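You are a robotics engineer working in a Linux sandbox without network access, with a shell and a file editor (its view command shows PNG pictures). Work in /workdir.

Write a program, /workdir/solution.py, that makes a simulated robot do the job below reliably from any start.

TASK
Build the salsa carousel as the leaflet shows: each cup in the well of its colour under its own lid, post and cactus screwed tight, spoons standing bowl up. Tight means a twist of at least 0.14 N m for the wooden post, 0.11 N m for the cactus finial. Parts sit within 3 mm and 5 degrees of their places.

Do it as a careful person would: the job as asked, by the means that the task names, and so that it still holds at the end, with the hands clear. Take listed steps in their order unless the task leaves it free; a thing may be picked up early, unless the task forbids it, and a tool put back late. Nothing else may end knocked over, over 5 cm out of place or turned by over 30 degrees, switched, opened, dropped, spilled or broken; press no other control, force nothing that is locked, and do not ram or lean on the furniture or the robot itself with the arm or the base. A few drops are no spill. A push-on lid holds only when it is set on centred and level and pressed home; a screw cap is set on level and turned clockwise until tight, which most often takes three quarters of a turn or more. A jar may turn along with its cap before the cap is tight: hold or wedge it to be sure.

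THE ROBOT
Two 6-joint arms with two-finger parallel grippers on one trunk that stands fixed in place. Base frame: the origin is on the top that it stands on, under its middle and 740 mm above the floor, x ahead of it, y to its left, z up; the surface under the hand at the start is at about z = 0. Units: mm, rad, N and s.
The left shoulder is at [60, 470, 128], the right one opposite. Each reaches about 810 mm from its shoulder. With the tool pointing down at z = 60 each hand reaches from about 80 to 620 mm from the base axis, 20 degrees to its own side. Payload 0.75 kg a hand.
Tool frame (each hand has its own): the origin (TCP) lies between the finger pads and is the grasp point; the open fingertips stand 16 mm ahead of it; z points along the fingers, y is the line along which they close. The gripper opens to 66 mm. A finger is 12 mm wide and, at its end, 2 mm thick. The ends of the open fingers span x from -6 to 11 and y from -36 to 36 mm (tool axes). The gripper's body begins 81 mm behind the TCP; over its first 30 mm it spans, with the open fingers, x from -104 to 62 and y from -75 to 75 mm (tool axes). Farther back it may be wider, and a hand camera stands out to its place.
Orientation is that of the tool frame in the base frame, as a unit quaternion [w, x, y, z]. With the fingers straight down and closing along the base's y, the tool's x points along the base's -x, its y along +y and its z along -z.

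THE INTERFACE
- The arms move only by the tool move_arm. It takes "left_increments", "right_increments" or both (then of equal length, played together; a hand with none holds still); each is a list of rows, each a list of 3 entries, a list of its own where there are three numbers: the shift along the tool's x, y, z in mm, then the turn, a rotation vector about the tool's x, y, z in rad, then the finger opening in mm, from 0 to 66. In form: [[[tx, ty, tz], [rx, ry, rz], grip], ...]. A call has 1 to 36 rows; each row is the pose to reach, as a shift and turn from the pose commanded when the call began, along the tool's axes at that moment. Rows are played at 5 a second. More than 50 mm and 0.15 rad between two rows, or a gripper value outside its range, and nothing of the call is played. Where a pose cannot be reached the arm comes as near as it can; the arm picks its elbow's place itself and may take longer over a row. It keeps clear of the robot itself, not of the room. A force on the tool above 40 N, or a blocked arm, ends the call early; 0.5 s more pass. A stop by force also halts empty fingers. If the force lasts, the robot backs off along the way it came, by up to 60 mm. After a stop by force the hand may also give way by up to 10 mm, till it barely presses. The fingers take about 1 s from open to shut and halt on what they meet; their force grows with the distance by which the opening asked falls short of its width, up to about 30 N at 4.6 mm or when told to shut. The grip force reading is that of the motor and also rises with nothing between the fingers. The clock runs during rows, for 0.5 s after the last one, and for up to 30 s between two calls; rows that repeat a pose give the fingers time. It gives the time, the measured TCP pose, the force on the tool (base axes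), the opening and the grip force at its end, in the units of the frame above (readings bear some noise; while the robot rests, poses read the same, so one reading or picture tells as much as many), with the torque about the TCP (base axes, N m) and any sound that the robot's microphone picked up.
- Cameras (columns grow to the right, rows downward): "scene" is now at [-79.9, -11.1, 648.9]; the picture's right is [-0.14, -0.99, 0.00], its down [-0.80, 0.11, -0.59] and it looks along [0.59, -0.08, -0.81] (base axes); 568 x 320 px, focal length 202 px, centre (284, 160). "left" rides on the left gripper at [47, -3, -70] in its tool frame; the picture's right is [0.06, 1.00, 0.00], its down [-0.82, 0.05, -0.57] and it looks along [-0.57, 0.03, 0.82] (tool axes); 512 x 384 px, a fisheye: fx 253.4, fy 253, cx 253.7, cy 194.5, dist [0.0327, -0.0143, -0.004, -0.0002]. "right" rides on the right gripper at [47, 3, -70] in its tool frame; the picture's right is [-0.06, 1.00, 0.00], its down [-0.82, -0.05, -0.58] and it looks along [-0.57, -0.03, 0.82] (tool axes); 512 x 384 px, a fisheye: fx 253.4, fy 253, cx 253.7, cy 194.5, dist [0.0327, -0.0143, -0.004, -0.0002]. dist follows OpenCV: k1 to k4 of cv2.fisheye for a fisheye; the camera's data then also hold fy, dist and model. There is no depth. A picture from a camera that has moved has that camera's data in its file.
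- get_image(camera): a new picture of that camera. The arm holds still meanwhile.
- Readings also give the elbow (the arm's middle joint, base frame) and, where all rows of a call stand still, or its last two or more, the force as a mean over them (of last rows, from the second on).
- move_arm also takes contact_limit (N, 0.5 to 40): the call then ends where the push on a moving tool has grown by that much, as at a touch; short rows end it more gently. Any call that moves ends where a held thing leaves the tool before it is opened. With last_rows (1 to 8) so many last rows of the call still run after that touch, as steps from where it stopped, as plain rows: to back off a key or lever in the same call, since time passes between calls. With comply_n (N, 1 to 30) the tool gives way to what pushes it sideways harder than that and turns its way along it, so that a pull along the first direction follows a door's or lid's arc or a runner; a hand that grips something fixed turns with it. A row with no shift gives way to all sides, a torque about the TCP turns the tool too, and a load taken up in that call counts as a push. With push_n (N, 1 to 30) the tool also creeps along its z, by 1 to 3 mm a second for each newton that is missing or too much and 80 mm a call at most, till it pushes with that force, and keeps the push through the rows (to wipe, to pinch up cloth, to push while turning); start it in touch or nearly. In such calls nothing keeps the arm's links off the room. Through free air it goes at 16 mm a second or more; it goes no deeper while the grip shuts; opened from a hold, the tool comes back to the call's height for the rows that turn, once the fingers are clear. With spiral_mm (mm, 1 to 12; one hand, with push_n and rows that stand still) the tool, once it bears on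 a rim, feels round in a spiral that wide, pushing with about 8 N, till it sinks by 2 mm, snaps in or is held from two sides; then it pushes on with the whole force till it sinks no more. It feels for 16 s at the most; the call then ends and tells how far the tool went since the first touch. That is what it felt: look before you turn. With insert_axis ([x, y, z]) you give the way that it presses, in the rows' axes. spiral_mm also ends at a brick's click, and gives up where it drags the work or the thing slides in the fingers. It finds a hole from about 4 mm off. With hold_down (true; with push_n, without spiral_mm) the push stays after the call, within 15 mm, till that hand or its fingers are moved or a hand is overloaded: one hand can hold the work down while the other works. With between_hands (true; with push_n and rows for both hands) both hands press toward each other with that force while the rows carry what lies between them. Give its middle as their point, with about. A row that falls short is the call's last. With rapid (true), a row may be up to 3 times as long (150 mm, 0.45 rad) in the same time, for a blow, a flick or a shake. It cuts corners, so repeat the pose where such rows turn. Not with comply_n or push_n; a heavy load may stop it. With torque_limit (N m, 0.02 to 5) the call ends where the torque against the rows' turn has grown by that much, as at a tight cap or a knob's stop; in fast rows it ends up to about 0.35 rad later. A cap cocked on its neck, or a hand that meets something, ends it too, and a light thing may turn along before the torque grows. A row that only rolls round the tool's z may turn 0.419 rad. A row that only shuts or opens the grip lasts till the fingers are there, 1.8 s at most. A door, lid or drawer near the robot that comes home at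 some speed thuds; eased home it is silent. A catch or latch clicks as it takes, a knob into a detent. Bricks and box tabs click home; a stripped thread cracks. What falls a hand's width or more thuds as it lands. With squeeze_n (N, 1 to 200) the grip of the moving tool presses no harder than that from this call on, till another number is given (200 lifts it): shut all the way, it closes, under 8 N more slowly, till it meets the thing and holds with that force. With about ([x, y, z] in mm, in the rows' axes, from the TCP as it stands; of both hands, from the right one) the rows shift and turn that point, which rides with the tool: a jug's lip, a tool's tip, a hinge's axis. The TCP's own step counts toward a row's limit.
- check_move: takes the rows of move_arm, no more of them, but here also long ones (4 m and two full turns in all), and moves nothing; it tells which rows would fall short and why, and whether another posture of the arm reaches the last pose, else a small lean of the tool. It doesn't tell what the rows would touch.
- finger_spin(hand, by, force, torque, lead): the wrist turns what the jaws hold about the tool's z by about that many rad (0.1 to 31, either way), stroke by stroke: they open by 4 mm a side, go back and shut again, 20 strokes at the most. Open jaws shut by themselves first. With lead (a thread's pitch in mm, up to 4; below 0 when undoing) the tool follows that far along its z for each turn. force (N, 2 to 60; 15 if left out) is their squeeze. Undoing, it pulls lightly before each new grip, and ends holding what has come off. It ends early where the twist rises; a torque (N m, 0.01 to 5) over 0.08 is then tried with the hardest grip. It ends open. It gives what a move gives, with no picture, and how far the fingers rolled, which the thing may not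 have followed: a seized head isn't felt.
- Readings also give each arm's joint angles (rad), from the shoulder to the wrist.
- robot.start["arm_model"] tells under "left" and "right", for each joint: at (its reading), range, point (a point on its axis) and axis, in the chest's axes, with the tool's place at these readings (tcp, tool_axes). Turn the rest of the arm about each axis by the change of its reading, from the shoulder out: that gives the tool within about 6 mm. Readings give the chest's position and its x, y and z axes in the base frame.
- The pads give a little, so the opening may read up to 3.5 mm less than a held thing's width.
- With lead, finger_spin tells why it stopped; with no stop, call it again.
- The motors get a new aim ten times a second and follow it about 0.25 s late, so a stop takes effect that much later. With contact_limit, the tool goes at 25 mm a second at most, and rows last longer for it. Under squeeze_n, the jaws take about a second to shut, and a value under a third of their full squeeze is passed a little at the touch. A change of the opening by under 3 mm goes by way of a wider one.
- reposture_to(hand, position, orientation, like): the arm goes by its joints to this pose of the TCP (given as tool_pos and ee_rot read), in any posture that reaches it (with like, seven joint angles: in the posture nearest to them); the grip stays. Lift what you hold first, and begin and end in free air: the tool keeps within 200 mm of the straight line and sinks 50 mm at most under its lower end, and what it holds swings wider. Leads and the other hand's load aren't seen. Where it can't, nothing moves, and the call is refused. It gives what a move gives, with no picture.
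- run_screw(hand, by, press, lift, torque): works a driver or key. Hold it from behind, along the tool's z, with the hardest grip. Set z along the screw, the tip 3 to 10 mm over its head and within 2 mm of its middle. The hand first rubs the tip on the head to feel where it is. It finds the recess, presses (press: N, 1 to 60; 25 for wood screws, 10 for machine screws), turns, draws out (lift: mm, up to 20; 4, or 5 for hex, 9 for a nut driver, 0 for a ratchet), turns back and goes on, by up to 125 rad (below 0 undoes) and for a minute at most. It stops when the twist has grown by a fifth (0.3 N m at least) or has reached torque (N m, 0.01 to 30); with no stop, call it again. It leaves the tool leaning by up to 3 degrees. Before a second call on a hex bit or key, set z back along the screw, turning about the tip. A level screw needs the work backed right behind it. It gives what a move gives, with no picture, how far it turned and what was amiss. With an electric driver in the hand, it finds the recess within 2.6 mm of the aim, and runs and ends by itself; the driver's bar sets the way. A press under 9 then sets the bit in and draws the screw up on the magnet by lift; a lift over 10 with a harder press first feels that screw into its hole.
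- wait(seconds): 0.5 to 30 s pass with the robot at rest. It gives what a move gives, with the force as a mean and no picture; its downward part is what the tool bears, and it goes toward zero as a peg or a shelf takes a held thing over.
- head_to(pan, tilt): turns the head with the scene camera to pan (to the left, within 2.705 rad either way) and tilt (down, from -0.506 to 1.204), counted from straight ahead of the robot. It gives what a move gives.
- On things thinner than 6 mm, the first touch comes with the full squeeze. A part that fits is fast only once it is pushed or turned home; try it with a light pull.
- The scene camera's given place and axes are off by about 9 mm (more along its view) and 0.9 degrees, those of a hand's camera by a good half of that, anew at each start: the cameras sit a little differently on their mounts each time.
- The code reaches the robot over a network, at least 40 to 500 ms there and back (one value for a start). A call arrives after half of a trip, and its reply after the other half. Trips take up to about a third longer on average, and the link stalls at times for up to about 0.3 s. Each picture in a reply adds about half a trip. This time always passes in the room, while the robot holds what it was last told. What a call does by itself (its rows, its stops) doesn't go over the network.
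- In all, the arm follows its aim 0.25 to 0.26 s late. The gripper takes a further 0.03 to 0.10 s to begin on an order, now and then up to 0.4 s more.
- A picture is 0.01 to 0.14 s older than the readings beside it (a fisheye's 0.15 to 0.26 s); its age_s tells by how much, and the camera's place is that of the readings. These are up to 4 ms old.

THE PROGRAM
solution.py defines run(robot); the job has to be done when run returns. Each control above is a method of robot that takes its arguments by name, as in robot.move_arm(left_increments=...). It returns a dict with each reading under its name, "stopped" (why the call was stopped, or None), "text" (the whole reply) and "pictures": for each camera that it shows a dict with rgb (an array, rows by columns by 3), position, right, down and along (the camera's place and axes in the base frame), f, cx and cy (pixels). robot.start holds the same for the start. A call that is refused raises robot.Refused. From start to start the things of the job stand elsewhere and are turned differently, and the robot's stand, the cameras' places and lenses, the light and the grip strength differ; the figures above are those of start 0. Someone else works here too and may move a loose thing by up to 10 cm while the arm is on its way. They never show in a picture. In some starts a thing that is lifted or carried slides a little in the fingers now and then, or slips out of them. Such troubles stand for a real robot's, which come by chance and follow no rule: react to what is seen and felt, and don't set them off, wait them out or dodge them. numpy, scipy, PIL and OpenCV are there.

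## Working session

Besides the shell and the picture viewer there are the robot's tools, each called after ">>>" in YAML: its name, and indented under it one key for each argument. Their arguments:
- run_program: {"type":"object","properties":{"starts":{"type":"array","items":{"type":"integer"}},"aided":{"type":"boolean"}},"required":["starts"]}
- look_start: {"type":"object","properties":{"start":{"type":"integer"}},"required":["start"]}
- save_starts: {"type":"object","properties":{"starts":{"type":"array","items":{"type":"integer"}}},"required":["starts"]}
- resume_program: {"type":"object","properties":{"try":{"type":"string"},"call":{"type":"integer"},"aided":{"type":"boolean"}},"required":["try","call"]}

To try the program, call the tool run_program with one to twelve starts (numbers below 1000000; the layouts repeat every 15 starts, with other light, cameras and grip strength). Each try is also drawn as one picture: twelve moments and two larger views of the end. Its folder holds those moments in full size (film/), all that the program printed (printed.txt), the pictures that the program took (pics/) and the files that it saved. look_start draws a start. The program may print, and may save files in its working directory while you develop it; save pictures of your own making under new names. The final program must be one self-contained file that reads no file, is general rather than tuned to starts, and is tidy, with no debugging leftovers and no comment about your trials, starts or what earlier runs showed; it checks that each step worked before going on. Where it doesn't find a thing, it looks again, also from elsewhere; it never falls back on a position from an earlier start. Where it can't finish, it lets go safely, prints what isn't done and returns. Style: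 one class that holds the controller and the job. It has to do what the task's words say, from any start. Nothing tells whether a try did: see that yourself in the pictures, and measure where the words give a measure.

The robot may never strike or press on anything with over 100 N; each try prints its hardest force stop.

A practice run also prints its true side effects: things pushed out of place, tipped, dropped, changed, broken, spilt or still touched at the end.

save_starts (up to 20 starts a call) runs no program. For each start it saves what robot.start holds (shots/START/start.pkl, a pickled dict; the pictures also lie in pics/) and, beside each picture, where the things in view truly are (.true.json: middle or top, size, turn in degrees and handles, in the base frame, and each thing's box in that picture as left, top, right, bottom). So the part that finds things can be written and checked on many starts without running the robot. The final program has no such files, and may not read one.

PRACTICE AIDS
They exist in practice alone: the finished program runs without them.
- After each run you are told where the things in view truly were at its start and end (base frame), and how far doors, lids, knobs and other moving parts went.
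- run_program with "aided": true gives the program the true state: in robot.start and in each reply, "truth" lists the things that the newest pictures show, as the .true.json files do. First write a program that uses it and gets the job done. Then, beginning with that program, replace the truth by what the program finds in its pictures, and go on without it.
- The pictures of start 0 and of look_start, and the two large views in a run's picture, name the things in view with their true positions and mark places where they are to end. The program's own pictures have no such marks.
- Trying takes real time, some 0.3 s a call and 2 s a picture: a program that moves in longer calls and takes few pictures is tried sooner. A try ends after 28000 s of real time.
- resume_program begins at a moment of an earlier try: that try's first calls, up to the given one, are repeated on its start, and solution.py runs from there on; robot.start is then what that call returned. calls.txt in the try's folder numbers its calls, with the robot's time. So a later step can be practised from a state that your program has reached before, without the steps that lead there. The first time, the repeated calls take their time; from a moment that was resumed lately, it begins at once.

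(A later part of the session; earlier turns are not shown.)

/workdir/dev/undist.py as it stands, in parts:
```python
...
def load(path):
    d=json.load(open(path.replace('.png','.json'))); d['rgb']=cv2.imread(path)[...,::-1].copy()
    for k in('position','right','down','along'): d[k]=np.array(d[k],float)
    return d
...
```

```bash
cd /workdir/dev; cat p5_est.py
```

```text
class CarouselBuilder:
    """Keeps one joint estimate of arms, cameras and things, and builds the carousel by it.

    The estimate is a tree of nodes with a common covariance. A node's parent is the table (None),
    the arm that carries it or the thing that it sits on.
    """

    def __init__(self, robot):
        self.robot, self.nodes, self.covariance = robot, [], np.zeros((0, 0))
        self.neck = self.add_node("neck", None, np.eye(4), np.zeros(6))
        self.head = self.add_node("scene", self.neck, np.eye(4), [6, 6, 9, 0.01, 0.01, 0.01])
        self.arms = [self.add_arm(name, robot.start) for name in ("left", "right")]
        self.things = {details["name"]: self.add_thing(details) for details in inventory()}
        self.spoons = [thing for thing in self.things.values() if thing.body is SPOON]
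        self.dice, self.setbacks, self.unchecked, self.clock = np.random.default_rng(0), 0, False, 0.0
        self.read(robot.start)

    # ----- The estimate

    def add_node(self, name, parent, relative, sigma, chain=None, **details):
        first = len(self.covariance)
        self.covariance = block_diag(self.covariance, np.diag(np.square(sigma)))
        self.nodes.append(SimpleNamespace(name=name, parent=parent, relative=relative, chain=chain,
                                          slots=slice(first, len(self.covariance)), **details))
        return self.nodes[-1]

    def add_arm(self, name, start):
        model = start["arm_model"][name]
        chain, joints = make_chain(model, np.array(start["chest position"])), np.array(model["at"])[JOINTS]
        arm = self.add_node(name, None, forward(chain, joints)[0], ERROR_SIGMA, chain, error=NO_ERROR.copy(),
                            joints=joints, command=joints, expected=joints, sense=np.zeros(6), opening=MAX_OPENING,
                            held=None, family=None, grasp=None, view=None, jacobian=None)
        arm.mount = inverse(arm.relative) @ make_view(start["pictures"][name]).pose
        arm.camera = self.add_node(name, arm, arm.mount, [5, 5, 5, 0.008, 0.008, 0.008])
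        return arm

    def add_thing(self, details):
        thing = self.add_node(parent=None, relative=np.eye(4), sigma=np.zeros(6), found=False, confirmed=False,
                              seen=None, seat=None, turned=False, tight=False, astray=False, refuted=[], origin=None,
                              goal=None, **details)
        thing.marker = thing
        return thing

    def place(self, node):
        return np.eye(4) if node is None else self.place(node.parent) @ node.relative

    def lineage(self, node):
        return [] if node is None else [node, *self.lineage(node.parent)]

    def sensitivity(self, node, other):
        """How errors in the estimate move a node against another, as a twist about the first."""
        about, jacobian = self.place(node)[:3, 3], np.zeros((6, len(self.covariance)))
        for sign, link in [(1, link) for link in self.lineage(node)] + [(-1, link) for link in self.lineage(other)]:
            where = self.place(link)
            if link.chain and link.jacobian is None:
                link.jacobian = error_jacobian(link.chain, link.joints, link.error)
            own = link.jacobian if link.chain else np.kron(np.eye(2), where[:3, :3])
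            jacobian[:, link.slots] += sign * np.vstack([own[:3] - skew(about - where[:3, 3]) @ own[3:], own[3:]])
        return jacobian

    def spread(self, node, other):
        jacobian = self.sensitivity(node, other)
        return jacobian @ self.covariance @ jacobian.T

    def tie(self, node, other, measured, information, pull=0):
        """Iterated Kalman update by a measured pose of one node in the frame of another."""
        total = np.zeros(len(self.covariance))
        for _ in range(2):
            jacobian = self.sensitivity(node, other)
            miss = twist_between(self.place(node), self.place(other) @ measured) + jacobian @ total
            cross = self.covariance @ jacobian.T
            gain = cross @ np.linalg.inv(np.eye(6) + information @ jacobian @ cross)
            step = gain @ (information @ miss + pull) - total
            total += step
            for each in self.nodes:
                if each.chain:
                    each.error = each.error + step[each.slots]
                    each.relative = forward(each.chain, each.joints, each.error)[0]
                    each.jacobian = each.jacobian if abs(step[each.slots][OFFSETS]).max() < 0.003 else None
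                else:
                    each.relative = each.relative @ pose(step[each.slots][:3], turn(step[each.slots][3:]))
        self.covariance -= gain @ information @ cross.T
        self.covariance = (self.covariance + self.covariance.T) / 2

    def attach(self, node, parent):
        where, change = self.place(node), np.eye(len(self.covariance))
        change[node.slots] = np.kron(np.eye(2), where[:3, :3].T) @ self.sensitivity(node, parent)
        node.parent, node.relative = parent, inverse(self.place(parent)) @ where
        self.covariance = change @ self.covariance @ change.T

    def loosen(self, node, sigma, frame=None):
        """Allows for a movement of the node by about this twist, in a frame's axes or else the base's."""
        if node.chain:
            slots, effect = slice(node.slots.start + DRIFT.start, node.slots.stop), np.eye(6)
        else:
            frame = inverse(self.place(node)) @ (pose(self.place(node)[:3, 3]) if frame is None else frame)
            slots, effect = node.slots, np.kron(np.eye(2), frame[:3, :3])
            effect[:3, 3:] = skew(frame[:3, 3]) @ frame[:3, :3]
        self.covariance[slots, slots] += effect @ np.diag(np.square(sigma)) @ effect.T

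    def put(self, thing, parent, relative, sigma):
        """Forgets all that was known about where a thing is."""
        self.covariance[thing.slots], self.covariance[:, thing.slots] = 0, 0
        thing.parent, thing.relative, thing.found, thing.confirmed = parent, relative, True, False
        self.loosen(thing, sigma)

    def set_joints(self, arm, joints):
        """The arm's small, unmodelled error fades and builds up anew as it moves."""
        moved = twist_between(arm.relative, forward(arm.chain, joints, arm.error)[0])
        kept = np.exp(-np.linalg.norm(moved * [1, 1, 1, 150, 150, 150]) / 150)
        drift = slice(arm.slots.start + DRIFT.start, arm.slots.stop)
        arm.error[DRIFT] *= kept
        self.covariance[drift] *= kept
        self.covariance[:, drift] *= kept
        self.loosen(arm, DRIFT_SIGMA * np.sqrt(1 - kept ** 2))
        arm.joints, arm.relative = joints, forward(arm.chain, joints, arm.error)[0]
        arm.jacobian = arm.jacobian if kept > 0.98 else None

    def read(self, reply):
        self.clock = reply["t"]
        for arm in self.arms:
            rotation = Rotation.from_quat(np.roll(reply[f"{arm.name}_ee_rot"], -1)).as_matrix()
            self.set_joints(arm, refine_joints(arm.chain, np.array(reply[f"{arm.name}_joint angles"])[JOINTS],
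                                               pose(reply[f"{arm.name}_tool_pos"], rotation), 0.00035, 0.001))
            arm.width = reply[f"{arm.name}_gripper_width"]
        return reply

    def scene(self, but=()):
        return [(thing.body, self.place(thing)) for thing in self.things.values() if thing.found and thing not in but]

    def limbs(self, arm):
        points = forward(arm.chain, arm.joints, arm.error)[1]
        return [(HAND, arm.relative), *[(LINK, pose(points[a], align(UP, unit(points[b] - points[a]))))
                                        for a, b in ((1, 2), (2, 4))]]

    def stands(self):
        return [(MAST, np.eye(4)), *[(ARM_BASE, pose(arm.chain.points[0] * [1, 1, 0])) for arm in self.arms]]

    # ----- Looking

    def photograph(self, arm=None):
        """A picture by an arm's camera, or by the head's, with the robot left out of it."""
        camera = arm.camera if arm else self.head
        view = make_view(self.robot.get_image(camera=camera.name)["pictures"][camera.name])
        if arm:
            self.set_joints(arm, refine_joints(arm.chain, arm.joints, view.pose @ inverse(arm.mount), 0.003, 0.0002))
        else:
            self.neck.relative = view.pose
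        view.camera, view.pose = camera, self.place(camera)
        for hull in FINGER_HULLS if arm else ():
            for finger in on_fingers(hull, arm.width):
                blind_out(view, apply(arm.relative, finger), 3)
        limbs = [limb for other in self.arms if other is not arm for limb in self.limbs(other)]
        for body, where in self.stands() + limbs:
            for piece in body.pieces:
                blind_out(view, apply(where, rim_points(piece)), 1)
        develop(view)
        return view

    def fit_fingers(self, arm):
        view = make_view(self.robot.get_image(camera=arm.name)["pictures"][arm.name])
        develop(view)
        view.pose = self.place(arm.camera)
        spread = self.spread(arm, arm.camera) + np.diag([0.3] * 3 + [0.002] * 3) ** 2
        fits = [fit_pose(view, lambda where: finger_edges(view, where, arm.width), arm.relative @ pose(guess), spread,
                         coarse) for guess in product([0], (-6, 0, 6), (-10, 0, 10)) for coarse in ((7,), (18, 12, 7))]
        return max(fits, key=lambda fit: fit.share)

    def calibrate_camera(self, arm):
        """Finds how the camera sits on the hand, once the fingers' outline agrees at two openings."""
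        mounts = []
        for number, opening in enumerate((66, 36, 52, 28, 60, 42, 66, 32)):
            if number > 2:
                self.travel(arm, self.parking(arm) + [0, 0, 0, 0, 0.4, (number - 5) * 0.9])
            self.play(arm, [], opening, rests=4)
            fit = self.fit_fingers(arm)
            if fit.share > 0.5:
                mounts.append(inverse(fit.pose) @ self.place(arm.camera))
                if any(np.linalg.norm((mount - mounts[-1])[:3, 3]) < 1 for mount in mounts[:-1]):
                    self.accept(arm, arm.camera, fit, np.diag([0.15] * 3 + [0.002] * 3) ** 2)
                    return
        raise RuntimeError(f"the {arm.name} camera does not make out the fingers")

    def accept(self, node, camera, fit, floor):
        """Takes a fitted pose into the estimate, trusting it no further than the shapes are true.

        A surprising fit means that the thing has moved, unless the spindle holds it: then only the turntable counts.
        """
        damping = np.linalg.inv(np.eye(6) + fit.information @ floor)
        information, pull = damping @ fit.information, damping @ fit.pull
        measured, miss = inverse(self.place(camera)) @ fit.pose, twist_between(self.place(node), fit.pose)
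        surprise = miss @ np.linalg.solve(np.eye(6) + information @ self.spread(node, camera), information @ miss)
        if surprise > 25 and not node.chain:
            rigid = node.seat is not None and node.host in ON_AXIS and (node.tight or not node.twist)
            if rigid and node is not node.parent.marker:
                return
            resting = rigid or (node.parent is None and self.place(node)[2, 2] > 0.99)
            self.loosen(node.parent if rigid else node, abs(miss) * ([1, 1, 0, 0, 0, 1] if resting else 1))
            if camera.parent.chain and node.parent is not camera.parent:
                self.loosen(camera.parent, 2 * DRIFT_SIGMA)
        self.tie(node, camera, measured, information, pull)

    def masked(self, view, thing):
        """The view without the other things. One that has gone astray may show in front of them by its colour."""
        view, colour = copy(view), thing.marker.colour
        showing, alike = (likeness(view.tint, colour) > 0.45) & thing.astray, likeness(TINTS, colour) > 0.35
        for other in self.things.values():
            if other.found and thing not in self.lineage(other):
                for piece in other.body.pieces:
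                    distinct = other.name != "leaflet" and not alike[piece.material].any()
                    blind_out(view, apply(self.place(other), rim_points(piece)), 0, showing & distinct)
        return view

    def observe(self, view, thing, doubts=(1,)):
        """Measures a thing where it should be, give or take the doubts in mm. None if it is not in view.

        A thing whose own edges show poorly still counts as there if what sits on it does.
        """
        view.pose, where = self.place(view.camera), self.place(thing)
        sight = apply(where, thing.body.middle) - view.pose[:3, 3]
        pixel, along = np.linalg.norm(sight) / view.focal[0], np.outer(unit(sight), unit(sight))
        if visible(view, project(view, apply(where, thing.body.points))).mean() < 0.2:
            return None
        others, fit = self.scene(but=[thing]), None
        for doubt in doubts:
            spread = self.spread(thing, view.camera) + np.diag(np.repeat([doubt, 0.02 * doubt], 3)) ** 2
            blur = np.sqrt(np.linalg.eigvalsh((np.eye(3) - along) @ spread[:3, :3] @ (np.eye(3) - along))[-1])
            guesses = [(where, spread)]
            if blur > 4 * pixel and unit(sight)[2] < -0.4 and thing.parent is None:
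                score, shift = match_template(self.masked(view, thing), self.with_riders(thing, where), 3 * blur)
                known = block_diag((4 * pixel) ** 2 * (np.eye(3) + 15 * along), np.eye(3))
                if score > 0.3:
                    narrowed = np.linalg.inv(np.linalg.inv(spread) + np.linalg.inv(known))
                    guesses.insert(0, (pose(shift) @ where, narrowed))
            if fit and fit.share < 0.55 and len(thing.yaws) > 1:
                turns = thing.yaws[1:] if thing.twist and lean_of(where) < 20 else (-6, 6, -12, 12)
                guesses += [(spin(wrap(degrees, 180), where[:3, 3]) @ where, spread) for degrees in turns]
            for guess in guesses:
                for body in thing.looks if fit is None or fit.share < 0.78 else ():
                    rival = fit_pose(view, lambda at: body_edges(view, body, at, others), *guess)
                    fit = rival if fit is None or rival.share > fit.share + 0.08 else fit
            if fit.share > 0.78:
                break
        if fit.information is None:
            return None
        stray = thing.astray and thing.parent is None
        least = 0.5 if not stray else 0.6 if thing.pitches and not thing.confirmed else 0.42
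        if fit.share >= least and (thing.colour not in WELL_COLOURS or fills(view, others, thing.body, fit.pose)):
            coarseness, between_strokes = 0.25 * pixel / thing.body.bound, thing.turned and not thing.tight
            self.accept(thing, view.camera, fit, (1 + 15 * between_strokes) * block_diag(
                (0.1 + 0.3 * pixel) ** 2 * np.eye(3) + (coarseness + 0.003) ** 2 * sight @ sight * along,
                (coarseness + 0.004) ** 2 * np.eye(3)))
        elif not any(rider.seen and rider.confirmed for rider in self.riders(thing)):
            return False
        thing.confirmed |= view.camera is not self.head and (lean_of(where) < 30 or pixel < 1.1)
        return True

    def riders(self, thing):
        return [other for other in self.things.values() if thing in self.lineage(other.parent)]

    def with_riders(self, thing, where):
        """The thing at this pose, with all that sits on it."""
        change = where @ inverse(self.place(thing))
        return [(each.body, change @ self.place(each)) for each in (thing, *self.riders(thing))]

    def look(self, arm, *wanted):
        """Measures all that is near a hand's camera. Tells whether the wanted things are where they should be."""
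        view = self.photograph(arm)
        sizes = {name: thing.body.bound / np.linalg.norm(apply(self.place(thing), thing.body.middle) - view.pose[:3, 3])
                 for name, thing in self.things.items() if thing.found and thing.marker is thing and name != "leaflet"}
        for thing in self.things.values():
            thing.seen = None
        for name in sorted(sizes, key=sizes.get, reverse=True):
            thing = self.things[name]
            near = np.linalg.norm(self.place(thing)[:3, 3] - view.pose[:3, 3]) < (300 if thing.confirmed else 400)
            if near or thing in wanted:
                thing.seen = self.observe(view, thing, (1, 5) if thing in wanted else (1,))
        for thing in wanted:
            thing.seen = self.observe(view, thing, [2]) if thing.seen is False else thing.seen
        arm.view = view
        return all(thing.seen for thing in wanted)

    def search(self, view, thing, least=0.5):
        """Looks for a thing all over the table. One that has gone astray may lie, or rest on others."""
        view, solids = self.masked(view, thing), make_solids([*self.scene([thing]), *self.stands()])
        marker, options = thing.marker, stances(thing, thing.astray or thing.twist > 0)
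        best, middle = (least, None), apply(inverse(self.place(thing)) @ self.place(marker), marker.body.middle)
        count = 5 + 15 // len(options)
        for spot in colour_spots(view, marker.colour, min(thing.body.bound, 60), min(middle[2], 100), count):
            for stance, height in product(options, (0, 35, 70) if thing.astray and thing.grips else (0,)):
                centre = at_height(view, project(view, spot), min(apply(stance, middle)[2], 100) + height)
                support, room = distances(solids, np.array([[*centre[:2], height], centre]))
                if (height and support > 20) or (thing.astray and thing.pitches and room < 4):
                    continue
                where, shift = pose((*(centre - apply(stance, middle))[:2], height)) @ stance, None
                for reach in (0.8 * thing.body.bound, 40):
                    if shift is None or np.linalg.norm(shift) > 40:
                        score, shift = match_template(view, self.with_riders(thing, where), reach)
                        where = pose(shift) @ where
                score -= 0.3 * any(strides(where, each, np.repeat([20, 0.4], 3)) < 1 for each in thing.refuted)
                score -= 0.04 * (lean_of(stance) > 1) + height / 1000
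                score -= 0.07 * np.sqrt(off_table(view, apply(where, middle)))
                if score > best[0]:
                    best = score, where
        if best[1] is None:
            return False
        where = pose(match_template(view, self.with_riders(thing, best[1]), 10)[1]) @ best[1]
        if thing.astray and thing.grips and distances(solids, apply(where, thing.body.points)).min() < 8:
            self.put(thing, None, where, [20, 20, 12, 0.3, 0.3, 0.3])
        elif lean_of(where) > 1:
            self.put(thing, None, where, [20, 20, 3, 0.25, 0.25, 0.3])
            self.bed_down(thing)
        else:
            self.put(thing, None, where, [20, 20, 0.1, 0.001, 0.001, 0.2 if len(marker.yaws) > 1 else 0.01])
        return True

    def bed_down(self, thing):
        """Takes into the estimate that both ends of a thing on its side touch the table."""
        where, upper = self.place(thing), thing.body.points[:, 2] > thing.body.middle[2]
        if abs(lean_of(where) - 90) < 10:
            ends = np.array([min(apply(where, thing.body.points[half]), key=UP.dot) for half in (upper, ~upper)])
            rise = np.hstack([[UP, UP], np.cross(ends - where[:3, 3], UP)])
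            self.tie(thing, None, where, 2 * rise.T @ rise, -2 * rise.T @ ends[:, 2])

    def survey(self):
        """Finds the things with the head's camera, from several angles if need be."""
        for spoon, hole in zip(self.spoons, RACK_HOLES):
            self.put(spoon, self.things["rack"], hole, [0.5, 0.5, 0.5, 0.03, 0.03, 0.1])
            spoon.found = False
        for pan, tilt in HEAD_ANGLES:
            missing = [thing for thing in self.things.values() if not thing.found and thing not in self.spoons]
            if not missing:
                break
            self.read(self.robot.head_to(pan=pan, tilt=tilt))
            view = self.photograph()
            for least, thing in product((0.75, 0.5, 0.35), missing):
                if not thing.found and self.search(view, thing, min(least, POOR_MATCHES.get(thing.name, 1))):
                    self.observe(view, thing, [0])
                for spoon in self.spoons:
                    spoon.found = self.things["rack"].found
```

```bash
cd /workdir/dev; cat p6_move.py; cat p4_parts.py
```

```text
    # ----- Moving

    def play(self, arm, path, opening=None, rests=1, free=True, slack=False, **options):
        """Leads the arm through these joint readings, commanding ahead by what friction holds back.

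        After a free move, what the arm falls short by counts as its sag. Otherwise it stays as a push.
        With slack the lead is taken back at the end, so that the arm does not creep when its load changes.
        """
        arm.opening = arm.opening if opening is None else min(opening, MAX_OPENING)
        commands = [arm.command]
        for joints in path:
            change = (joints - arm.expected) * (abs(joints - arm.expected) > 0.0004)
            sense = np.where(change, np.sign(change), arm.sense)
            start, end = commands[-1], commands[-1] + change + (sense - arm.sense) * friction_lag(joints)
            count = int(strides(forward(arm.chain, start)[0], forward(arm.chain, end)[0]) / 1.12) + 1
            commands += list(np.linspace(start, end, count + 1)[1:])
            arm.expected, arm.sense = arm.expected + change, sense
        if slack:
            commands.append(commands[-1] - arm.sense * friction_lag(arm.joints))
            arm.sense = np.zeros(6)
        commands = commands[1:] + commands[-1:] * rests
        while commands:
            origin, rows = inverse(forward(arm.chain, arm.command)[0]), []
            while commands and len(rows) < 36 and (not rows or np.linalg.norm(rows[-1][1]) < 2.8):
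                arm.command = commands.pop(0)
                step = origin @ forward(arm.chain, arm.command)[0]
                rows.append([step[:3, 3].tolist(), turn_vector(step[:3, :3]).tolist(), float(arm.opening)])
            reply = self.read(self.robot.move_arm(**{f"{arm.name}_increments": rows}, **options))
            behind = strides(*[forward(arm.chain, joints)[0] for joints in (arm.command, arm.joints)])
            if reply["stopped"] or "out of reach" in reply["text"] or behind > 1.3:
                arm.command, arm.expected, arm.sense = arm.joints, arm.joints, np.zeros(6)
                if options or not path:
                    return reply
                raise RuntimeError(f"the {arm.name} arm was stopped: {reply['stopped'] or 'it fell short'}")
        if free:
            arm.expected = arm.joints
        return reply

    def joint_path(self, arm, corners):
        path = []
        for start, end in zip(corners, corners[1:]):
            tools = [forward(arm.chain, joints)[0] for joints in np.linspace(start, end, 7)]
            length = 6 * max(strides(a, b) for a, b in zip(tools, tools[1:]))
            path += [start + part * (end - start) for part in eased(length)] if length > 1e-6 else []
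        return path

    def joints_for(self, arm, tool):
        joints = solve_joints(arm.chain, tool, arm.error)
        if joints is None:
            raise RuntimeError(f"a pose is beyond the {arm.name} arm")
        return joints

    def aimed(self, arm):
        """Where the tool would be if it bore on nothing."""
        return forward(arm.chain, arm.expected, arm.error)[0]

    def slide(self, arm, *targets, step=12.0, **options):
        """Moves the tool along straight lines, by step mm a row."""
        corners = [self.aimed(arm), *targets]
        return self.play(arm, [self.joints_for(arm, twisted(start, part * twist_between(start, end)))
                               for start, end in zip(corners, targets)
                               for part in eased(max(strides(start, end, np.repeat([step, 0.1], 3)), 0.01))], **options)

    def orbit(self, arm, centre, degrees, step, **options):
        """Swings the tool round an upright axis, by step degrees a row, as far as it reaches."""
        postures = [solve_joints(arm.chain, spin(part * degrees, centre) @ self.aimed(arm), arm.error, 1)
                    for part in eased(abs(degrees) / step)]
        return self.play(arm, list(takewhile(lambda joints: joints is not None, postures)), **options)

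    def home_in(self, arm, target, tolerance, depth_tolerance):
        """Comes slowly down to the target. Friction acts alike each time, so a second go corrects the first."""
        for run_up in (7, 10, 13, 13):
            miss = twist_between(arm.relative, target)
            if np.linalg.norm(np.r_[miss[:2], 40 * miss[3:]]) < tolerance and abs(miss[2]) < depth_tolerance:
                return
            self.slide(arm, *([pose(run_up * UP) @ target] if miss[2] > -5 else []), target, step=3.5)

    def relax(self, arm):
        """Takes back any push on what the hand bears on, so that it stays put when it lets go."""
        sense, arm.sense = arm.sense, np.sign(arm.joints - arm.expected)
        self.play(arm, [(arm.expected + arm.joints) / 2, arm.joints])
        arm.sense = sense

    # ----- Finding room

    def fixtures(self):
        """The robot's fixed parts with the room round them, and the places in which missing things may have stayed."""
        missing = [thing for thing in self.things.values() if thing.goal and not thing.marker.confirmed]
        return [*self.stands(), (MAST_ROOM, np.eye(4)),
                *[(thing.body, self.place(thing.goal[0]) @ thing.goal[1]) for thing in missing],
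                *[(SHOULDER_ROOM, pose(arm.chain.points[0] * [1, 1, 0])) for arm in self.arms]]

    def obstacles(self, arm, but=()):
        return [*self.scene(but), *self.fixtures(), *[limb for other in self.arms if other is not arm
                                                      for limb in self.limbs(other)]]

    def clearance(self, arm, joints, balls, solids):
        tool, points, _ = forward(arm.chain, joints, arm.error)
        forearm = points[2] + np.linspace(0.4, 1, 5)[:, None] * (points[4] - points[2])
        return (distances(solids, np.vstack([apply(tool, balls[:, :3]), forearm])) - np.r_[balls[:, 3], [35] * 5]).min()

    def retreats(self, arm, joints):
        """Postures higher up and drawn in toward the shoulder, each with the length of the way there."""
        tool, points, _ = forward(arm.chain, joints, arm.error)
        inward = unit((points[0] - points[4]) * [1, 1, 0])
        yield 0, joints
        for height in (20, 45, 75, 115, 165, 230):
            postures = [(height + pull, solve_joints(arm.chain, pose(height * UP + pull * inward) @ tool, arm.error, 0))
                        for pull in (0, 20, 45, 80, 120) if pull < 2 * height]
            yield from [each for each in postures if each[1] is not None][::3]
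            backward = solve_joints(arm.chain, tool @ pose(-height * UP), arm.error, 0)
            if backward is not None and tool[2, 2] > -0.97:
                yield height + 15, backward

    def travel(self, arm, joints, opening=None):
        """Takes the arm, and what it holds, to a posture by the lowest way that is clear.

        Long ways pass above the height of loose things, which may have been moved.
        """
        balls = hand_balls(max(arm.width, opening or 0))
        if arm.held:
            balls = np.vstack([balls, np.pad(apply(arm.held.relative, arm.held.body.points), ((0, 0), (0, 1)))])
        far = np.linalg.norm((forward(arm.chain, joints, arm.error)[0] - arm.relative)[:2, 3]) > 70
        around, aloft = (make_solids([*self.obstacles(arm, [arm.held]), (TABLE, pose(floor * UP))])
                         for floor in (0, far * (26 if arm.held else 66)))

        def room(start, end, solids, enough):
            least = np.inf
            for posture in [start, *self.joint_path(arm, [start, (start + end) / 2, end]), end]:
                least = min(least, self.clearance(arm, posture, balls, solids))
                if least < enough:
                    break
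            return least

        ends = []
        for end in (arm.joints, joints):
            tightest = min(self.clearance(arm, end, balls, around) - 1.5, 6)
            ends.append([each for each in self.retreats(arm, end) if room(end, each[1], around, tightest) >= tightest])
        best = 1, None
        for (_, first), (_, second) in sorted(product(*ends), key=lambda pair: pair[0][0] + pair[1][0]):
            least = room(first, second, aloft, best[0] + 1)
            if least >= best[0] + 1:
                best = least, [first, second]
            if least >= TRAVEL_ROOM:
                break
        if best[1] is None:
            raise RuntimeError(f"the {arm.name} arm finds no clear way")
        self.play(arm, self.joint_path(arm, [arm.expected, *best[1], joints]), opening, rests=2)

    def parking(self, arm):
        return self.joints_for(arm, pose((330, arm.chain.points[0][1], 250), DOWN))

    def park(self, but=None):
        for arm in self.arms:
            if arm is not but and abs(self.parking(arm) - arm.joints).max() > 0.15:
                self.travel(arm, self.parking(arm))

    def touching(self, thing, where):
        points = apply(where, thing.body.points)
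        return [other for other in self.things.values() if other.found and other is not thing
                and distances(make_solids([(other.body, self.place(other))]), points).min() < 2]

    def surroundings(self, near, without=()):
        """The solids that the fingers may come right up to, and those that the hand should keep away from."""
        return (make_solids([(TABLE, np.eye(4)), *[(thing.body, self.place(thing)) for thing in near]]),
                make_solids([*self.scene([*near, *without]), *self.fixtures()]))

    def posture_cost(self, arm, tools, opening, close, apart, slack=0):
        """How awkward the worst of these tool poses is; infinite unless all of them are in reach and clear."""
        postures, balls = [], hand_balls(opening)
        if (apply(tools[0], balls[:, :3])[:, 2] - balls[:, 3]).min() + slack < 0:
            return np.inf
        for tool in tools:
            postures.append(solve_joints(arm.chain, tool, arm.error, slack))
            if postures[-1] is None or abs(postures[-1] - postures[-2:][0]).max() > 0.9:
                return np.inf
        cost = 0.0
        for joints in postures:
            room = self.clearance(arm, joints, balls, apart) + slack
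            if room < 2.5 or self.clearance(arm, joints, balls, close) + slack < 0.3:
                return np.inf
            strain = max(0.65 - joints[2], joints[2] - 2.35, 0)
            cost = max(cost, 12 / room + 8 * strain + 0.3 * abs(joints[5]) + 0.5 * abs(joints[3]))
        return cost

    def hover(self, point, distance, aslant=False, shunned=()):
        """Aims a hand at a point from about this far, its camera away from the shunned places. Gives its arm."""
        best, solids = (np.inf, None, None), self.surroundings([])
        for arm, tilt, further in product(self.arms, (0, 20, -20, 40, -40, 55)[2 * aslant:], (0, 50, 110)):
            cost = np.linalg.norm(arm.chain.points[0] - point) / 200 + abs(tilt) / 20 + further / 50
            for azimuth in ROUND[::2] if cost < best[0] else ():
                tool = pose(point) @ grasp_pose(grip(0, 0, (), pad=(distance + further) * UP), azimuth, tilt)
                total = cost + self.posture_cost(arm, [tool], MAX_OPENING, *solids) + self.dice.uniform(0, 3 * aslant)
                total += sum(max(5 - np.linalg.norm((tool @ arm.mount)[:3, 3] - eye) / 40, 0) for eye in shunned)
                if total < best[0] and tool[2, 3] > 100:
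                    best = total, arm, tool
        _, arm, tool = best
        if arm:
            self.park(but=arm)
            self.travel(arm, self.joints_for(arm, tool), MAX_OPENING)
        return arm

# ---------------------------------------------------------------------------------------------
# The things on the table, and how they are held. Angles here are in degrees.

ROUND = range(0, 360, 15)
TILTS = (0, 12, -12, 24, -24, 36, -36, 48, -48, 60, -60, 75, -75, 90, -90)
ALL_TILTS = range(-180, 180, 12)
FROM_BEHIND = ((0, 0, -60), (0, 0, -24))
ON_TABLE = np.array([1, 1, 0, 0, 0, 0.0])
HEAD_ANGLES = [(0, 1.0), (0.6, 1.0), (-0.6, 1.0), (0, 0.8), (0, 1.2)]
POOR_MATCHES = {"leaflet": 0.4, "rack": 0.6}  # Their templates are rough, so these scores are good enough.
TRAVEL_ROOM = 24.0
PATIENCE = 1500.0  # After this many seconds, a step that keeps failing is given up.
SCREW_REACH = 525.0  # How far from its shoulder an upright hand can still turn the cactus.
WRIST_FRICTION = 0.06  # At most this much of the twist that is read, in N m, is not on the thread.
ON_AXIS = ("foot", "post")  # What sits on these sits on the spindle or a thread.
STAGES = ("ring", "turntable", "collar", "cup", "lid", "post", "cactus", "spoon")


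def grip(height, width, tilts, azimuths=ROUND, way=FROM_BEHIND, pad=PAD, axis=np.eye(4), opening=None):
    """A family of grasps with the pads at this height on an axis. The way in is given in the tool's axes."""
    return SimpleNamespace(centre=axis @ pose(height * UP), width=width, tilts=tilts, azimuths=azimuths, way=way,
                           pad=np.array(pad), opening=opening or min(width + 20, MAX_OPENING))


def screw_grips(height, width):
    """Upright grasps, entered from the side, in which the wrist's roll alone turns the thing."""
    return [grip(height, width, (0,), ROUND, ((50 * side, 0, -20), (22 * side, 0, -10)), (0, 0, PAD[2]), opening=62)
            for side in (1, -1)]


def grasp_pose(family, azimuth, tilt):
    rotation = spin(azimuth)[:3, :3] @ turn([0, -np.radians(tilt), 0]) @ DOWN
    return family.centre @ pose(rotation=rotation) @ pose(-family.pad)


def spin(degrees, centre=(0, 0, 0)):
    """A turn about an upright axis."""
    return pose(centre, turn_z(np.radians(degrees))) @ pose(-np.array(centre))


def approach(tool, way, lift=0.0):
    """A tool pose, the poses by which the fingers come and go, and the pose that much higher."""
    return [tool, *[tool @ pose(step) for step in way], *([pose(lift * UP) @ tool] if lift else [])]


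CRANK_GRIPS = [grip(17, 21, TILTS[:11], (60, 75, 90, 105, 120, 240, 255, 270, 285, 300), axis=socket, opening=34)
               for socket in SOCKETS]
DRAG_GRIPS = [grip(32, 12, TILTS[:7], way=((0, 0, -80), (0, 0, -45)))]


def describe(name, body, colour, yaws=(0,), pitches=(), grips=(), host=None, seats=(), entry=0.0, spins=ROUND,
             leans=(0,), righting_grips=(), twist=0.0, screw_grips=(), looks=()):
    """Yaws: upright turns that look different. Pitches: ways to lie. Seats: its places on its host, which it
    enters from that far above, turned by any of the spins. Leans: how it may be let go on the table, best first.
    Twist: what makes it tight, in N m. Looks: the bodies that it may show, if not just its own."""
    looks = looks or [body]
    return dict(locals())


def inventory():
    """The things in the order in which they are looked for."""
    half_turn = range(0, 180, 15)
    yield describe("turntable", turntable_body(), "wood", ROUND, (), [grip(21, 36, TILTS[:5])],
                   "foot", [pose(22 * UP)], 55)
    yield describe("foot", FOOT, "iron")
    yield describe("rack", RACK, "pine", half_turn)
    yield describe("peg block", PEG_BLOCK, "pine", half_turn)
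    yield describe("leaflet", leaflet_body(), "print", range(-20, 21, 5))
    for colour, well in zip(WELL_COLOURS, WELLS):
        yield describe(f"{colour} lid", lid_body(colour), colour, (0,), (139,), [grip(20, 14, TILTS)], f"{colour} cup",
                       [pose(40 * UP)], 5, leans=(0, 30, 55), righting_grips=[grip(6, 55.4, ALL_TILTS)])
        yield describe(f"{colour} cup", cup_body(colour), colour, (0,), (68, 90, 180), [grip(35, 55.4, TILTS)],
                       "turntable", [pose(well)], 5, leans=(0, 15, 90), righting_grips=[grip(32, 55.4, ALL_TILTS)])
    yield describe("cactus", cactus_body(0), "green", half_turn, (90,),
                   [grip(42, 15.8, TILTS, (0, 180)), grip(42, 48, TILTS[:7], (90, 270)),
                    grip(6.5, 22, TILTS[7:], (60, 75, 90, 105, 120, 240, 255, 270, 285, 300), pad=PAD - 3 * UP)],
                   "post", [pose(74.5 * UP)], 9, leans=(0, 90), twist=0.11, screw_grips=screw_grips(18, 15.8),
                   looks=[cactus_body(1), cactus_body(-1)])
    yield describe("post", POSTS[0], "wood", (0,), (90,),
                   [grip(58, 23, TILTS[:7]), *[grip(z, 23, TILTS[7:]) for z in (50, 34)]],
                   "foot", [pose(65 * UP)], 12, leans=(0, 90), twist=0.14, screw_grips=screw_grips(36, 23),
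                   looks=POSTS[1:])
    for name, looks, colour, width, height in (("ring", RINGS, "white", 54, 14), ("collar", COLLARS, "brass", 28, 56)):
        yield describe(name, looks[0], colour, (0,), (), [grip(4.7, width, TILTS[:1]), grip(6.5, width, TILTS[1:9])],
                       "foot", [pose(height * UP)], 77 - height, looks=looks)
    for ordinal in ("first", "second", "third", "fourth"):
        yield describe(f"{ordinal} spoon", SPOON, "teal", half_turn[::3], (90,), [grip(52, 10.8, (36, *TILTS[7:]))],
                       "turntable", SOCKETS, 24, (0, 180), leans=(90,))


def grounded(body, rotation):
    """The pose in which a body, turned like this, touches the table with its middle over the origin."""
    return pose(-np.r_[rotation[:2] @ body.middle, (body.points @ rotation[2]).min()], rotation)


def stances(thing, fallen):
    """Poses in which a thing can rest on the table."""
    angles = [(yaw, 0) for yaw in thing.marker.yaws]
    angles += [(yaw, pitch) for pitch in thing.pitches * fallen for yaw in (ROUND if pitch < 180 else [0])]
    return [grounded(thing.body, turn_z(np.radians(yaw)) @ turn([np.radians(pitch), 0, 0])) for yaw, pitch in angles]


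def lean_of(matrix):
    return np.degrees(np.arccos(np.clip(matrix[2, 2], -1, 1)))
```

```bash
cd /workdir/dev; cat > t_post.py <<'E'
import pickle, sys, numpy as np, glob
np.set_printoptions(precision=1, suppress=True, linewidth=200)
log = pickle.load(open(f'/workdir/runs/{sys.argv[1]}/log.pkl','rb'))
a,b=int(sys.argv[2]),int(sys.argv[3])
name=sys.argv[4] if len(sys.argv)>4 else 'wooden post'
first=True
for n,kind,k,r in log:
    if a<=n<=b and kind not in('look','play') and r.get('truth'):
        t=r['truth']; t={x['name']:x for x in (t['things'] if isinstance(t,dict) else t)}
        if first and name in t: print(t[name]); first=False
        p=t.get(name); f=t.get('brass collar') or t.get('carousel foot')
        print(n,kind, p and (p['centre'],p['tilt']), f and f['centre'])
    if a<=n<=b and kind=='look':
        th=r['things']; nm=name.split()[-1] if 'post' in name else 'cactus'
        P=th[nm][0]; F=th['foot'][0]
        print('    est bottom rel', P[:3,3]-F[:3,3], 'axis', P[:3,2]*57.3, 'mid', P[:3,3]+42*P[:3,2]-F[:3,3], 'tool z', r['tool'][:3,2]*57.3,'x',r['tool'][:3,0], 'rel', (np.linalg.inv(r['tool'])@P)[:3,3])
E
python3 t_post.py 023_start133 310 361
```

```text
310 move_arm None [147.0, 132.0, 60.0]
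311 move_arm None [147.0, 132.0, 60.0]
312 get_image None [147.0, 132.0, 60.0]
    est bottom rel [392.1 302.    0. ] axis [-0.  -0.  57.3] mid [392.1 302.   42. ] tool z [  0.2   0.  -57.3] x [-1. -0. -0.] rel [ 4.6 -0.2 71.1]
313 move_arm None [147.0, 132.0, 60.0]
314 move_arm None [147.0, 132.0, 60.0]
315 get_image None [147.0, 132.0, 60.0]
    est bottom rel [392.4 302.9  30.1] axis [-0.3  0.1 57.3] mid [392.3 303.   72.1] tool z [  0.1   0.2 -57.3] x [-1. -0. -0.] rel [ 4.4 -0.5 68.8]
316 move_arm None [147.0, 132.0, 60.0]
317 get_image None [147.0, 132.0, 60.0]
    est bottom rel [  4.1   1.7 104.6] axis [-1.4  1.1 57.3] mid [  3.1   2.5 146.6] tool z [  1.4  -0.2 -57.3] x [-0.3  1.  -0. ] rel [ 4.3 -0.5 68. ]
318 move_arm None [147.0, 132.0, 60.0]
319 get_image None [147.0, 132.0, 60.0]
    est bottom rel [-0.  -0.4 89.5] axis [-0.4  0.6 57.3] mid [ -0.3   0.  131.5] tool z [  0.4   0.4 -57.3] x [-0.3  1.   0. ] rel [ 4.7 -0.5 67.3]
320 move_arm None [147.0, 132.0, 60.0]
321 move_arm None [147.0, 132.0, 60.0]
322 move_arm None [147.0, 132.0, 60.0]
323 move_arm None [147.0, 132.0, 60.0]
324 move_arm None [147.0, 132.0, 60.0]
325 move_arm None [147.0, 132.0, 60.0]
326 move_arm None [147.0, 132.0, 60.0]
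327 get_image None [147.0, 132.0, 60.0]
    est bottom rel [-0.4  2.5 98.3] axis [-0.3  0.  57.3] mid [ -0.6   2.6 140.3] tool z [ -0.    0.6 -57.3] x [-0.3  1.   0. ] rel [ 8.5 -0.2 68.4]
328 move_arm None [147.0, 132.0, 60.0]
329 get_image None [147.0, 132.0, 60.0]
    est bottom rel [ 0.2  0.5 88.8] axis [-0.2 -0.5 57.3] mid [  0.    0.1 130.8] tool z [ -0.1   1.1 -57.3] x [-0.3  1.   0. ] rel [ 8.5 -0.2 68.4]
330 move_arm None [147.0, 132.0, 60.0]
331 move_arm None [147.0, 132.0, 60.0]
332 move_arm None [147.0, 132.0, 60.0]
333 move_arm None [147.0, 132.0, 60.0]
334 get_image None [147.0, 132.0, 60.0]
    est bottom rel [ -1.8   5.4 103.6] axis [ 2.  -7.7 56.7] mid [ -0.3  -0.2 145.2] tool z [ -0.2  -0.1 -57.3] x [-0.3  1.   0. ] rel [16.2 -0.  64.2]
335 move_arm None [147.0, 132.0, 60.0]
336 get_image None [147.0, 132.0, 60.0]
    est bottom rel [ 0.9 -0.5 89.4] axis [ 0.  -0.9 57.3] mid [  0.9  -1.2 131.4] tool z [  1.9  -7.4 -56.8] x [-0.3  1.  -0.1] rel [16.4 -0.  63.9]
337 move_arm None [147.0, 132.0, 60.0]
338 move_arm None [147.0, 132.0, 60.0]
339 move_arm None [147.0, 132.0, 60.0]
340 move_arm None [147.0, 132.0, 60.0]
341 get_image None [147.0, 132.0, 60.0]
    est bottom rel [-0.1  3.3 97.7] axis [ 0.3 -1.9 57.3] mid [  0.1   1.9 139.7] tool z [  2.2  -8.8 -56.6] x [-0.3  1.  -0.2] rel [21.   0.  63.9]
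342 move_arm None [147.0, 132.0, 60.0]
343 get_image None [147.0, 132.0, 60.0]
    est bottom rel [ 0.3  1.8 89.1] axis [-0.1 -0.8 57.3] mid [  0.2   1.2 131.1] tool z [  2.6 -10.2 -56.3] x [-0.3  0.9 -0.2] rel [21.4  0.1 64. ]
344 move_arm None [147.0, 132.0, 60.0]
345 move_arm None [147.0, 132.0, 60.0]
346 move_arm None [147.0, 132.0, 60.0]
347 move_arm None [147.0, 132.0, 60.0]
348 move_arm None [147.0, 132.0, 60.0]
349 get_image None [147.0, 132.0, 60.0]
    est bottom rel [ -0.3   4.6 102.3] axis [ 1.2 -3.7 57.2] mid [  0.6   1.9 144.2] tool z [  2.7 -11.5 -56.1] x [-0.3  0.9 -0.2] rel [26.7 -0.1 59.4]
350 move_arm None [147.0, 132.0, 60.0]
351 get_image None [147.0, 132.0, 60.0]
    est bottom rel [-1.6  4.5 89.4] axis [ 0.4 -2.3 57.3] mid [ -1.3   2.8 131.4] tool z [  3.8 -14.8 -55.2] x [-0.3  0.9 -0.3] rel [27.6 -0.1 59. ]
352 move_arm None [147.0, 132.0, 60.0]
353 move_arm None [147.0, 132.0, 60.0]
354 move_arm None [147.0, 132.0, 60.0]
355 move_arm None [147.0, 132.0, 60.0]
356 move_arm None [147.0, 132.0, 60.0]
357 move_arm None [147.0, 132.0, 60.0]
358 move_arm None [147.0, 132.0, 60.0]
359 move_arm None [147.0, 132.0, 60.0]
360 move_arm None [147.0, 132.0, 60.0]
361 get_image None [147.0, 132.0, 60.0]
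    est bottom rel [-0.4  0.5 85.1] axis [ 0.1  0.2 57.3] mid [ -0.4   0.7 127.1] tool z [  4.2 -15.8 -54.9] x [-0.3  0.9 -0.3] rel [ 20.3  -0.1 113.1]
```

```bash
cd /workdir/runs; for d in 019_* 020_* 021_* 023_*; do echo -n "$d: "; grep -E "LOWERED post|CAUGHT" $d/dev.txt | awk '/LOWERED post/{f=1} f' | sed 's/.*LOWERED post//; s/.*CAUGHT/C/' | tr '\n' ' ' | cut -c1-220; echo; done | grep -v '^$'
```

```text
019_start76: 
019_start77: 
019_start78: 
019_start79: 
019_start80: 
019_start81: 
019_start82: 
019_start83: 
019_start84: 
019_start85: 
019_start86: 
019_start87: 
020_start1: 
021_start100:  [ 1.1 -1.5 14.8] 0.8  [ 0.1 -1.   7.7] 0.9 
021_start101:  [-1.7  0.1  7.7] 0.2 
021_start88:  [-0.2  0.1  7.1] 0.4 
021_start89:  [ 1.9 -2.   1.3] 0.7  [-1.1 -0.7  8.3] 0.8 
021_start90:  [ 0.  -0.5  7.2] 0.7 
021_start91:  [-0.  -1.2  5.4] 0.9 
021_start92:  [-0.3  0.   5.7] 0.3 
021_start93:  [ 0.5 -0.6  6. ] 0.6 
021_start94:  [-0.4  0.8  7.7] 0.2 
021_start95:  [ 0.3 -0.4  1.3] 0.3  [-0.3 -1.   7.1] 0.8 
021_start96:  [-1.3  0.5  8.2] 0.5 
021_start97:  [ 2.9 -3.7 14.3] 1.2  [-0.  -0.5  6.2] 0.7 
023_start102:  [ 1.4 -1.3  7. ] 0.9 C False 
023_start103:  [0.4 0.7 6.9] 0.7 C False C False C False C False 
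023_start105:  [-0.7  0.3  7.3] 0.6 C False C False C False C False C False 
023_start118:  [ 0.2 -0.5  6.4] 0.6 
023_start120:  [ 0.3 -0.8  5.9] 0.7 
023_start133:  [ 2.  -6.6 14. ] 1.7 C False  [ 1.5 -5.9 12.9] 1.7 C False  [ 1.2 -6.9 14.4] 1.8 C False  [ 1.2 -7.2 13.5] 1.8 C False  [ 1.7 -5.7 16. ] 1.7 C True  [ 0.4 -0.3  2.5] 0.1  [0.1 1.  2.8] 0.5  [0.9 0.2 2.6] 0.2  [0.7 2.1 2
023_start135:  [-0.4  0.6  7.6] 0.3 C False C False C False C False 
023_start148:  [ 0.5 -0.3  6.8] 0.6 C False C False C False 
023_start150:  [0.2 0.2 7. ] 0.7 
023_start163:  [-0.3  1.9  8.1] 0.4 C False C False C False C False 
023_start98:  [-0.1 -0.6  6.8] 0.4 
023_start99:  [ 0.1 -0.6  6.2] 0.4 grep: 020_start1/dev.txt: No such file or directory
```

```bash
cd /workdir/runs; for d in 019_* 020_* 021_* 023_*; do echo -n "$d: "; grep -E "LOWERED cactus" $d/dev.txt | sed 's/.*LOWERED cactus//; s/.*CAUGHT/C/' | tr '\n' ' ' | cut -c1-220; echo; done | grep -v '^$'; grep -n "POST\|def post\|FOOT" -A3 /workdir/dev/p1_shapes.py | head -60
```

```text
019_start76: 
019_start77: 
019_start78: 
019_start79: 
019_start80: 
019_start81: 
019_start82: 
019_start83: 
019_start84: 
019_start85: 
019_start86: 
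019_start87: 
020_start1: 
021_start100:  [-0.2 -0.4  6. ] 0.7  [-0.2 -0.6  5.3] 0.3 
021_start101:  [ 0.9 -0.9  4.7] 0.4 
021_start88:  [-0.6  0.1  7.9] 0.6  [-0.4  0.5  7.5] 0.7  [-1.7 -0.1  7.4] 0.8 
021_start89:  [ 0.5 -1.2  5.7] 0.8  [ 1.  -1.7  5.4] 1.4 
021_start90:  [ 0.1 -0.4 -0.8] 0.2  [ 1.8 -1.7  6.8] 0.9  [-1.3  0.8  7.2] 0.5  [ 0.8 -1.2  7.4] 0.6  [-0.3 -1.1  6.9] 0.6  [-0.1 -1.   3.9] 0.8 
021_start91:  [ 0.7 -1.   5.9] 1.1  [ 0.6 -0.4  6.3] 0.6  [-0.2  0.7  6.5] 0.4  [ 1.3 -1.   6.9] 1.4  [1.4 1.  9.2] 0.7  [ 1.2 -0.8  6.3] 1.1 
021_start92:  [ 0.4 -1.4  5. ] 1.2 
021_start93:  [ 0.7 -0.9  4.5] 0.6 
021_start94:  [ 1.6 -1.2  4.9] 1.4 
021_start95:  [ 0.8 -0.8  5.2] 0.8 
021_start96:  [ 0.6 -1.2  4.9] 0.9 
021_start97:  [ 0.8 -0.9  4.9] 0.7 
023_start102:  [ 0.8 -0.9  6.8] 0.7  [ 0.1 -0.7  4.3] 0.8 
023_start103:  [ 0.2 -0.4  7.7] 0.5  [-0.2 -0.8  7.5] 0.9  [-0.5  0.2  7.3] 0.9  [-0.1 -0.2  7.1] 0.9  [-0.7  0.4  4.2] 0.9 
023_start105:  [-0.  -0.8  8.1] 0.5  [ 0.9 -1.1  0.6] 0.3  [-0.6 -0.8 -0.2] 0.2  [-1.  -0.4 -0.9] 0.1  [ 1.3 -0.7  2.2] 0.2  [ 0.7 -0.5  6.4] 0.9  [-0.1 -0.7  7.8] 0.9  [-0.1 -0.1  7.4] 0.4  [0.1 0.  7.1] 0.8  [-1.  -0.6  4.1] 0.4 
023_start118:  [-0.8 -0.2  4.5] 0.5 
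023_start120:  [-1.4 -0.4  4.7] 0.9 
023_start133: 
023_start135:  [ 0.5 -0.1  8.3] 0.8  [ 0.3 -0.4  8. ] 0.7  [ 0.6 -0.8  7.6] 1.5  [-0.2 -0.5  7.4] 1.0  [-0.5 -0.2  4.4] 0.4 
023_start148:  [ 0.  -0.5  7.5] 0.8  [-0.2 -0.7  8.2] 0.8  [-0.4 -0.7  8.3] 0.6  [-1.4 -0.   5.4] 0.7 
023_start150:  [-0.  -1.6 -0.4] 0.1  [-0.2 -0.2 -0.9] 0.0  [0.5 1.1 5. ] 0.7 
023_start163:  [ 0.1 -1.   7.2] 0.8  [ 0.1 -0.7  5.7] 0.7  [0.4 0.3 6.7] 0.6  [-0.7 -0.1  7. ] 0.6  [-0.3  0.4  3.9] 0.1 
023_start98:  [ 0.7 -1.4  3.6] 0.8 
023_start99:  [ 1.3 -1.4  4.1] 1.0 
103:FOOT = make_body(lathe([(0, 0, "iron"), (70, 0), (70, 7), (30, 14), (6, 14)]),
104-                 lathe([(6, 14, "steel"), (6, 64), (4, 65), (4, 76), (3, 77), (0, 77)]))
105-# How the sides of these parts look depends on the light, and on what the polished brass mirrors.
106-RINGS = [make_body(lathe([(6.4, 0, "white"), (27, 0, side), (27, 8, "white"), (6.4, 8, "shade"), (6.4, 0)]))
--
110:POSTS = [make_body(lathe([(4, 8, "hole"), (4, 0, "brass"), (11.5, 0, ferrule), (11.5, 9, "bronze"), (11.5, 12, shaft),
111-                          (11.5, 74.5), (2.9, 74.5)]), lathe([(2.9, 74.5, "steel"), (2.9, 83), (0, 83)]))
112-         for ferrule, shaft in (("bronze", "wood"), ("bronze", "beech"), ("mixed", "beech"))]
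113-SPOON = make_body(lathe([(0, 0, "teal"), (4, 0), (5.4, 2), (5.4, 66), (4, 70), (2, 70)]), rod(2, 70, 84, "mixed"),grep: 020_start1/dev.txt: No such file or directory
```

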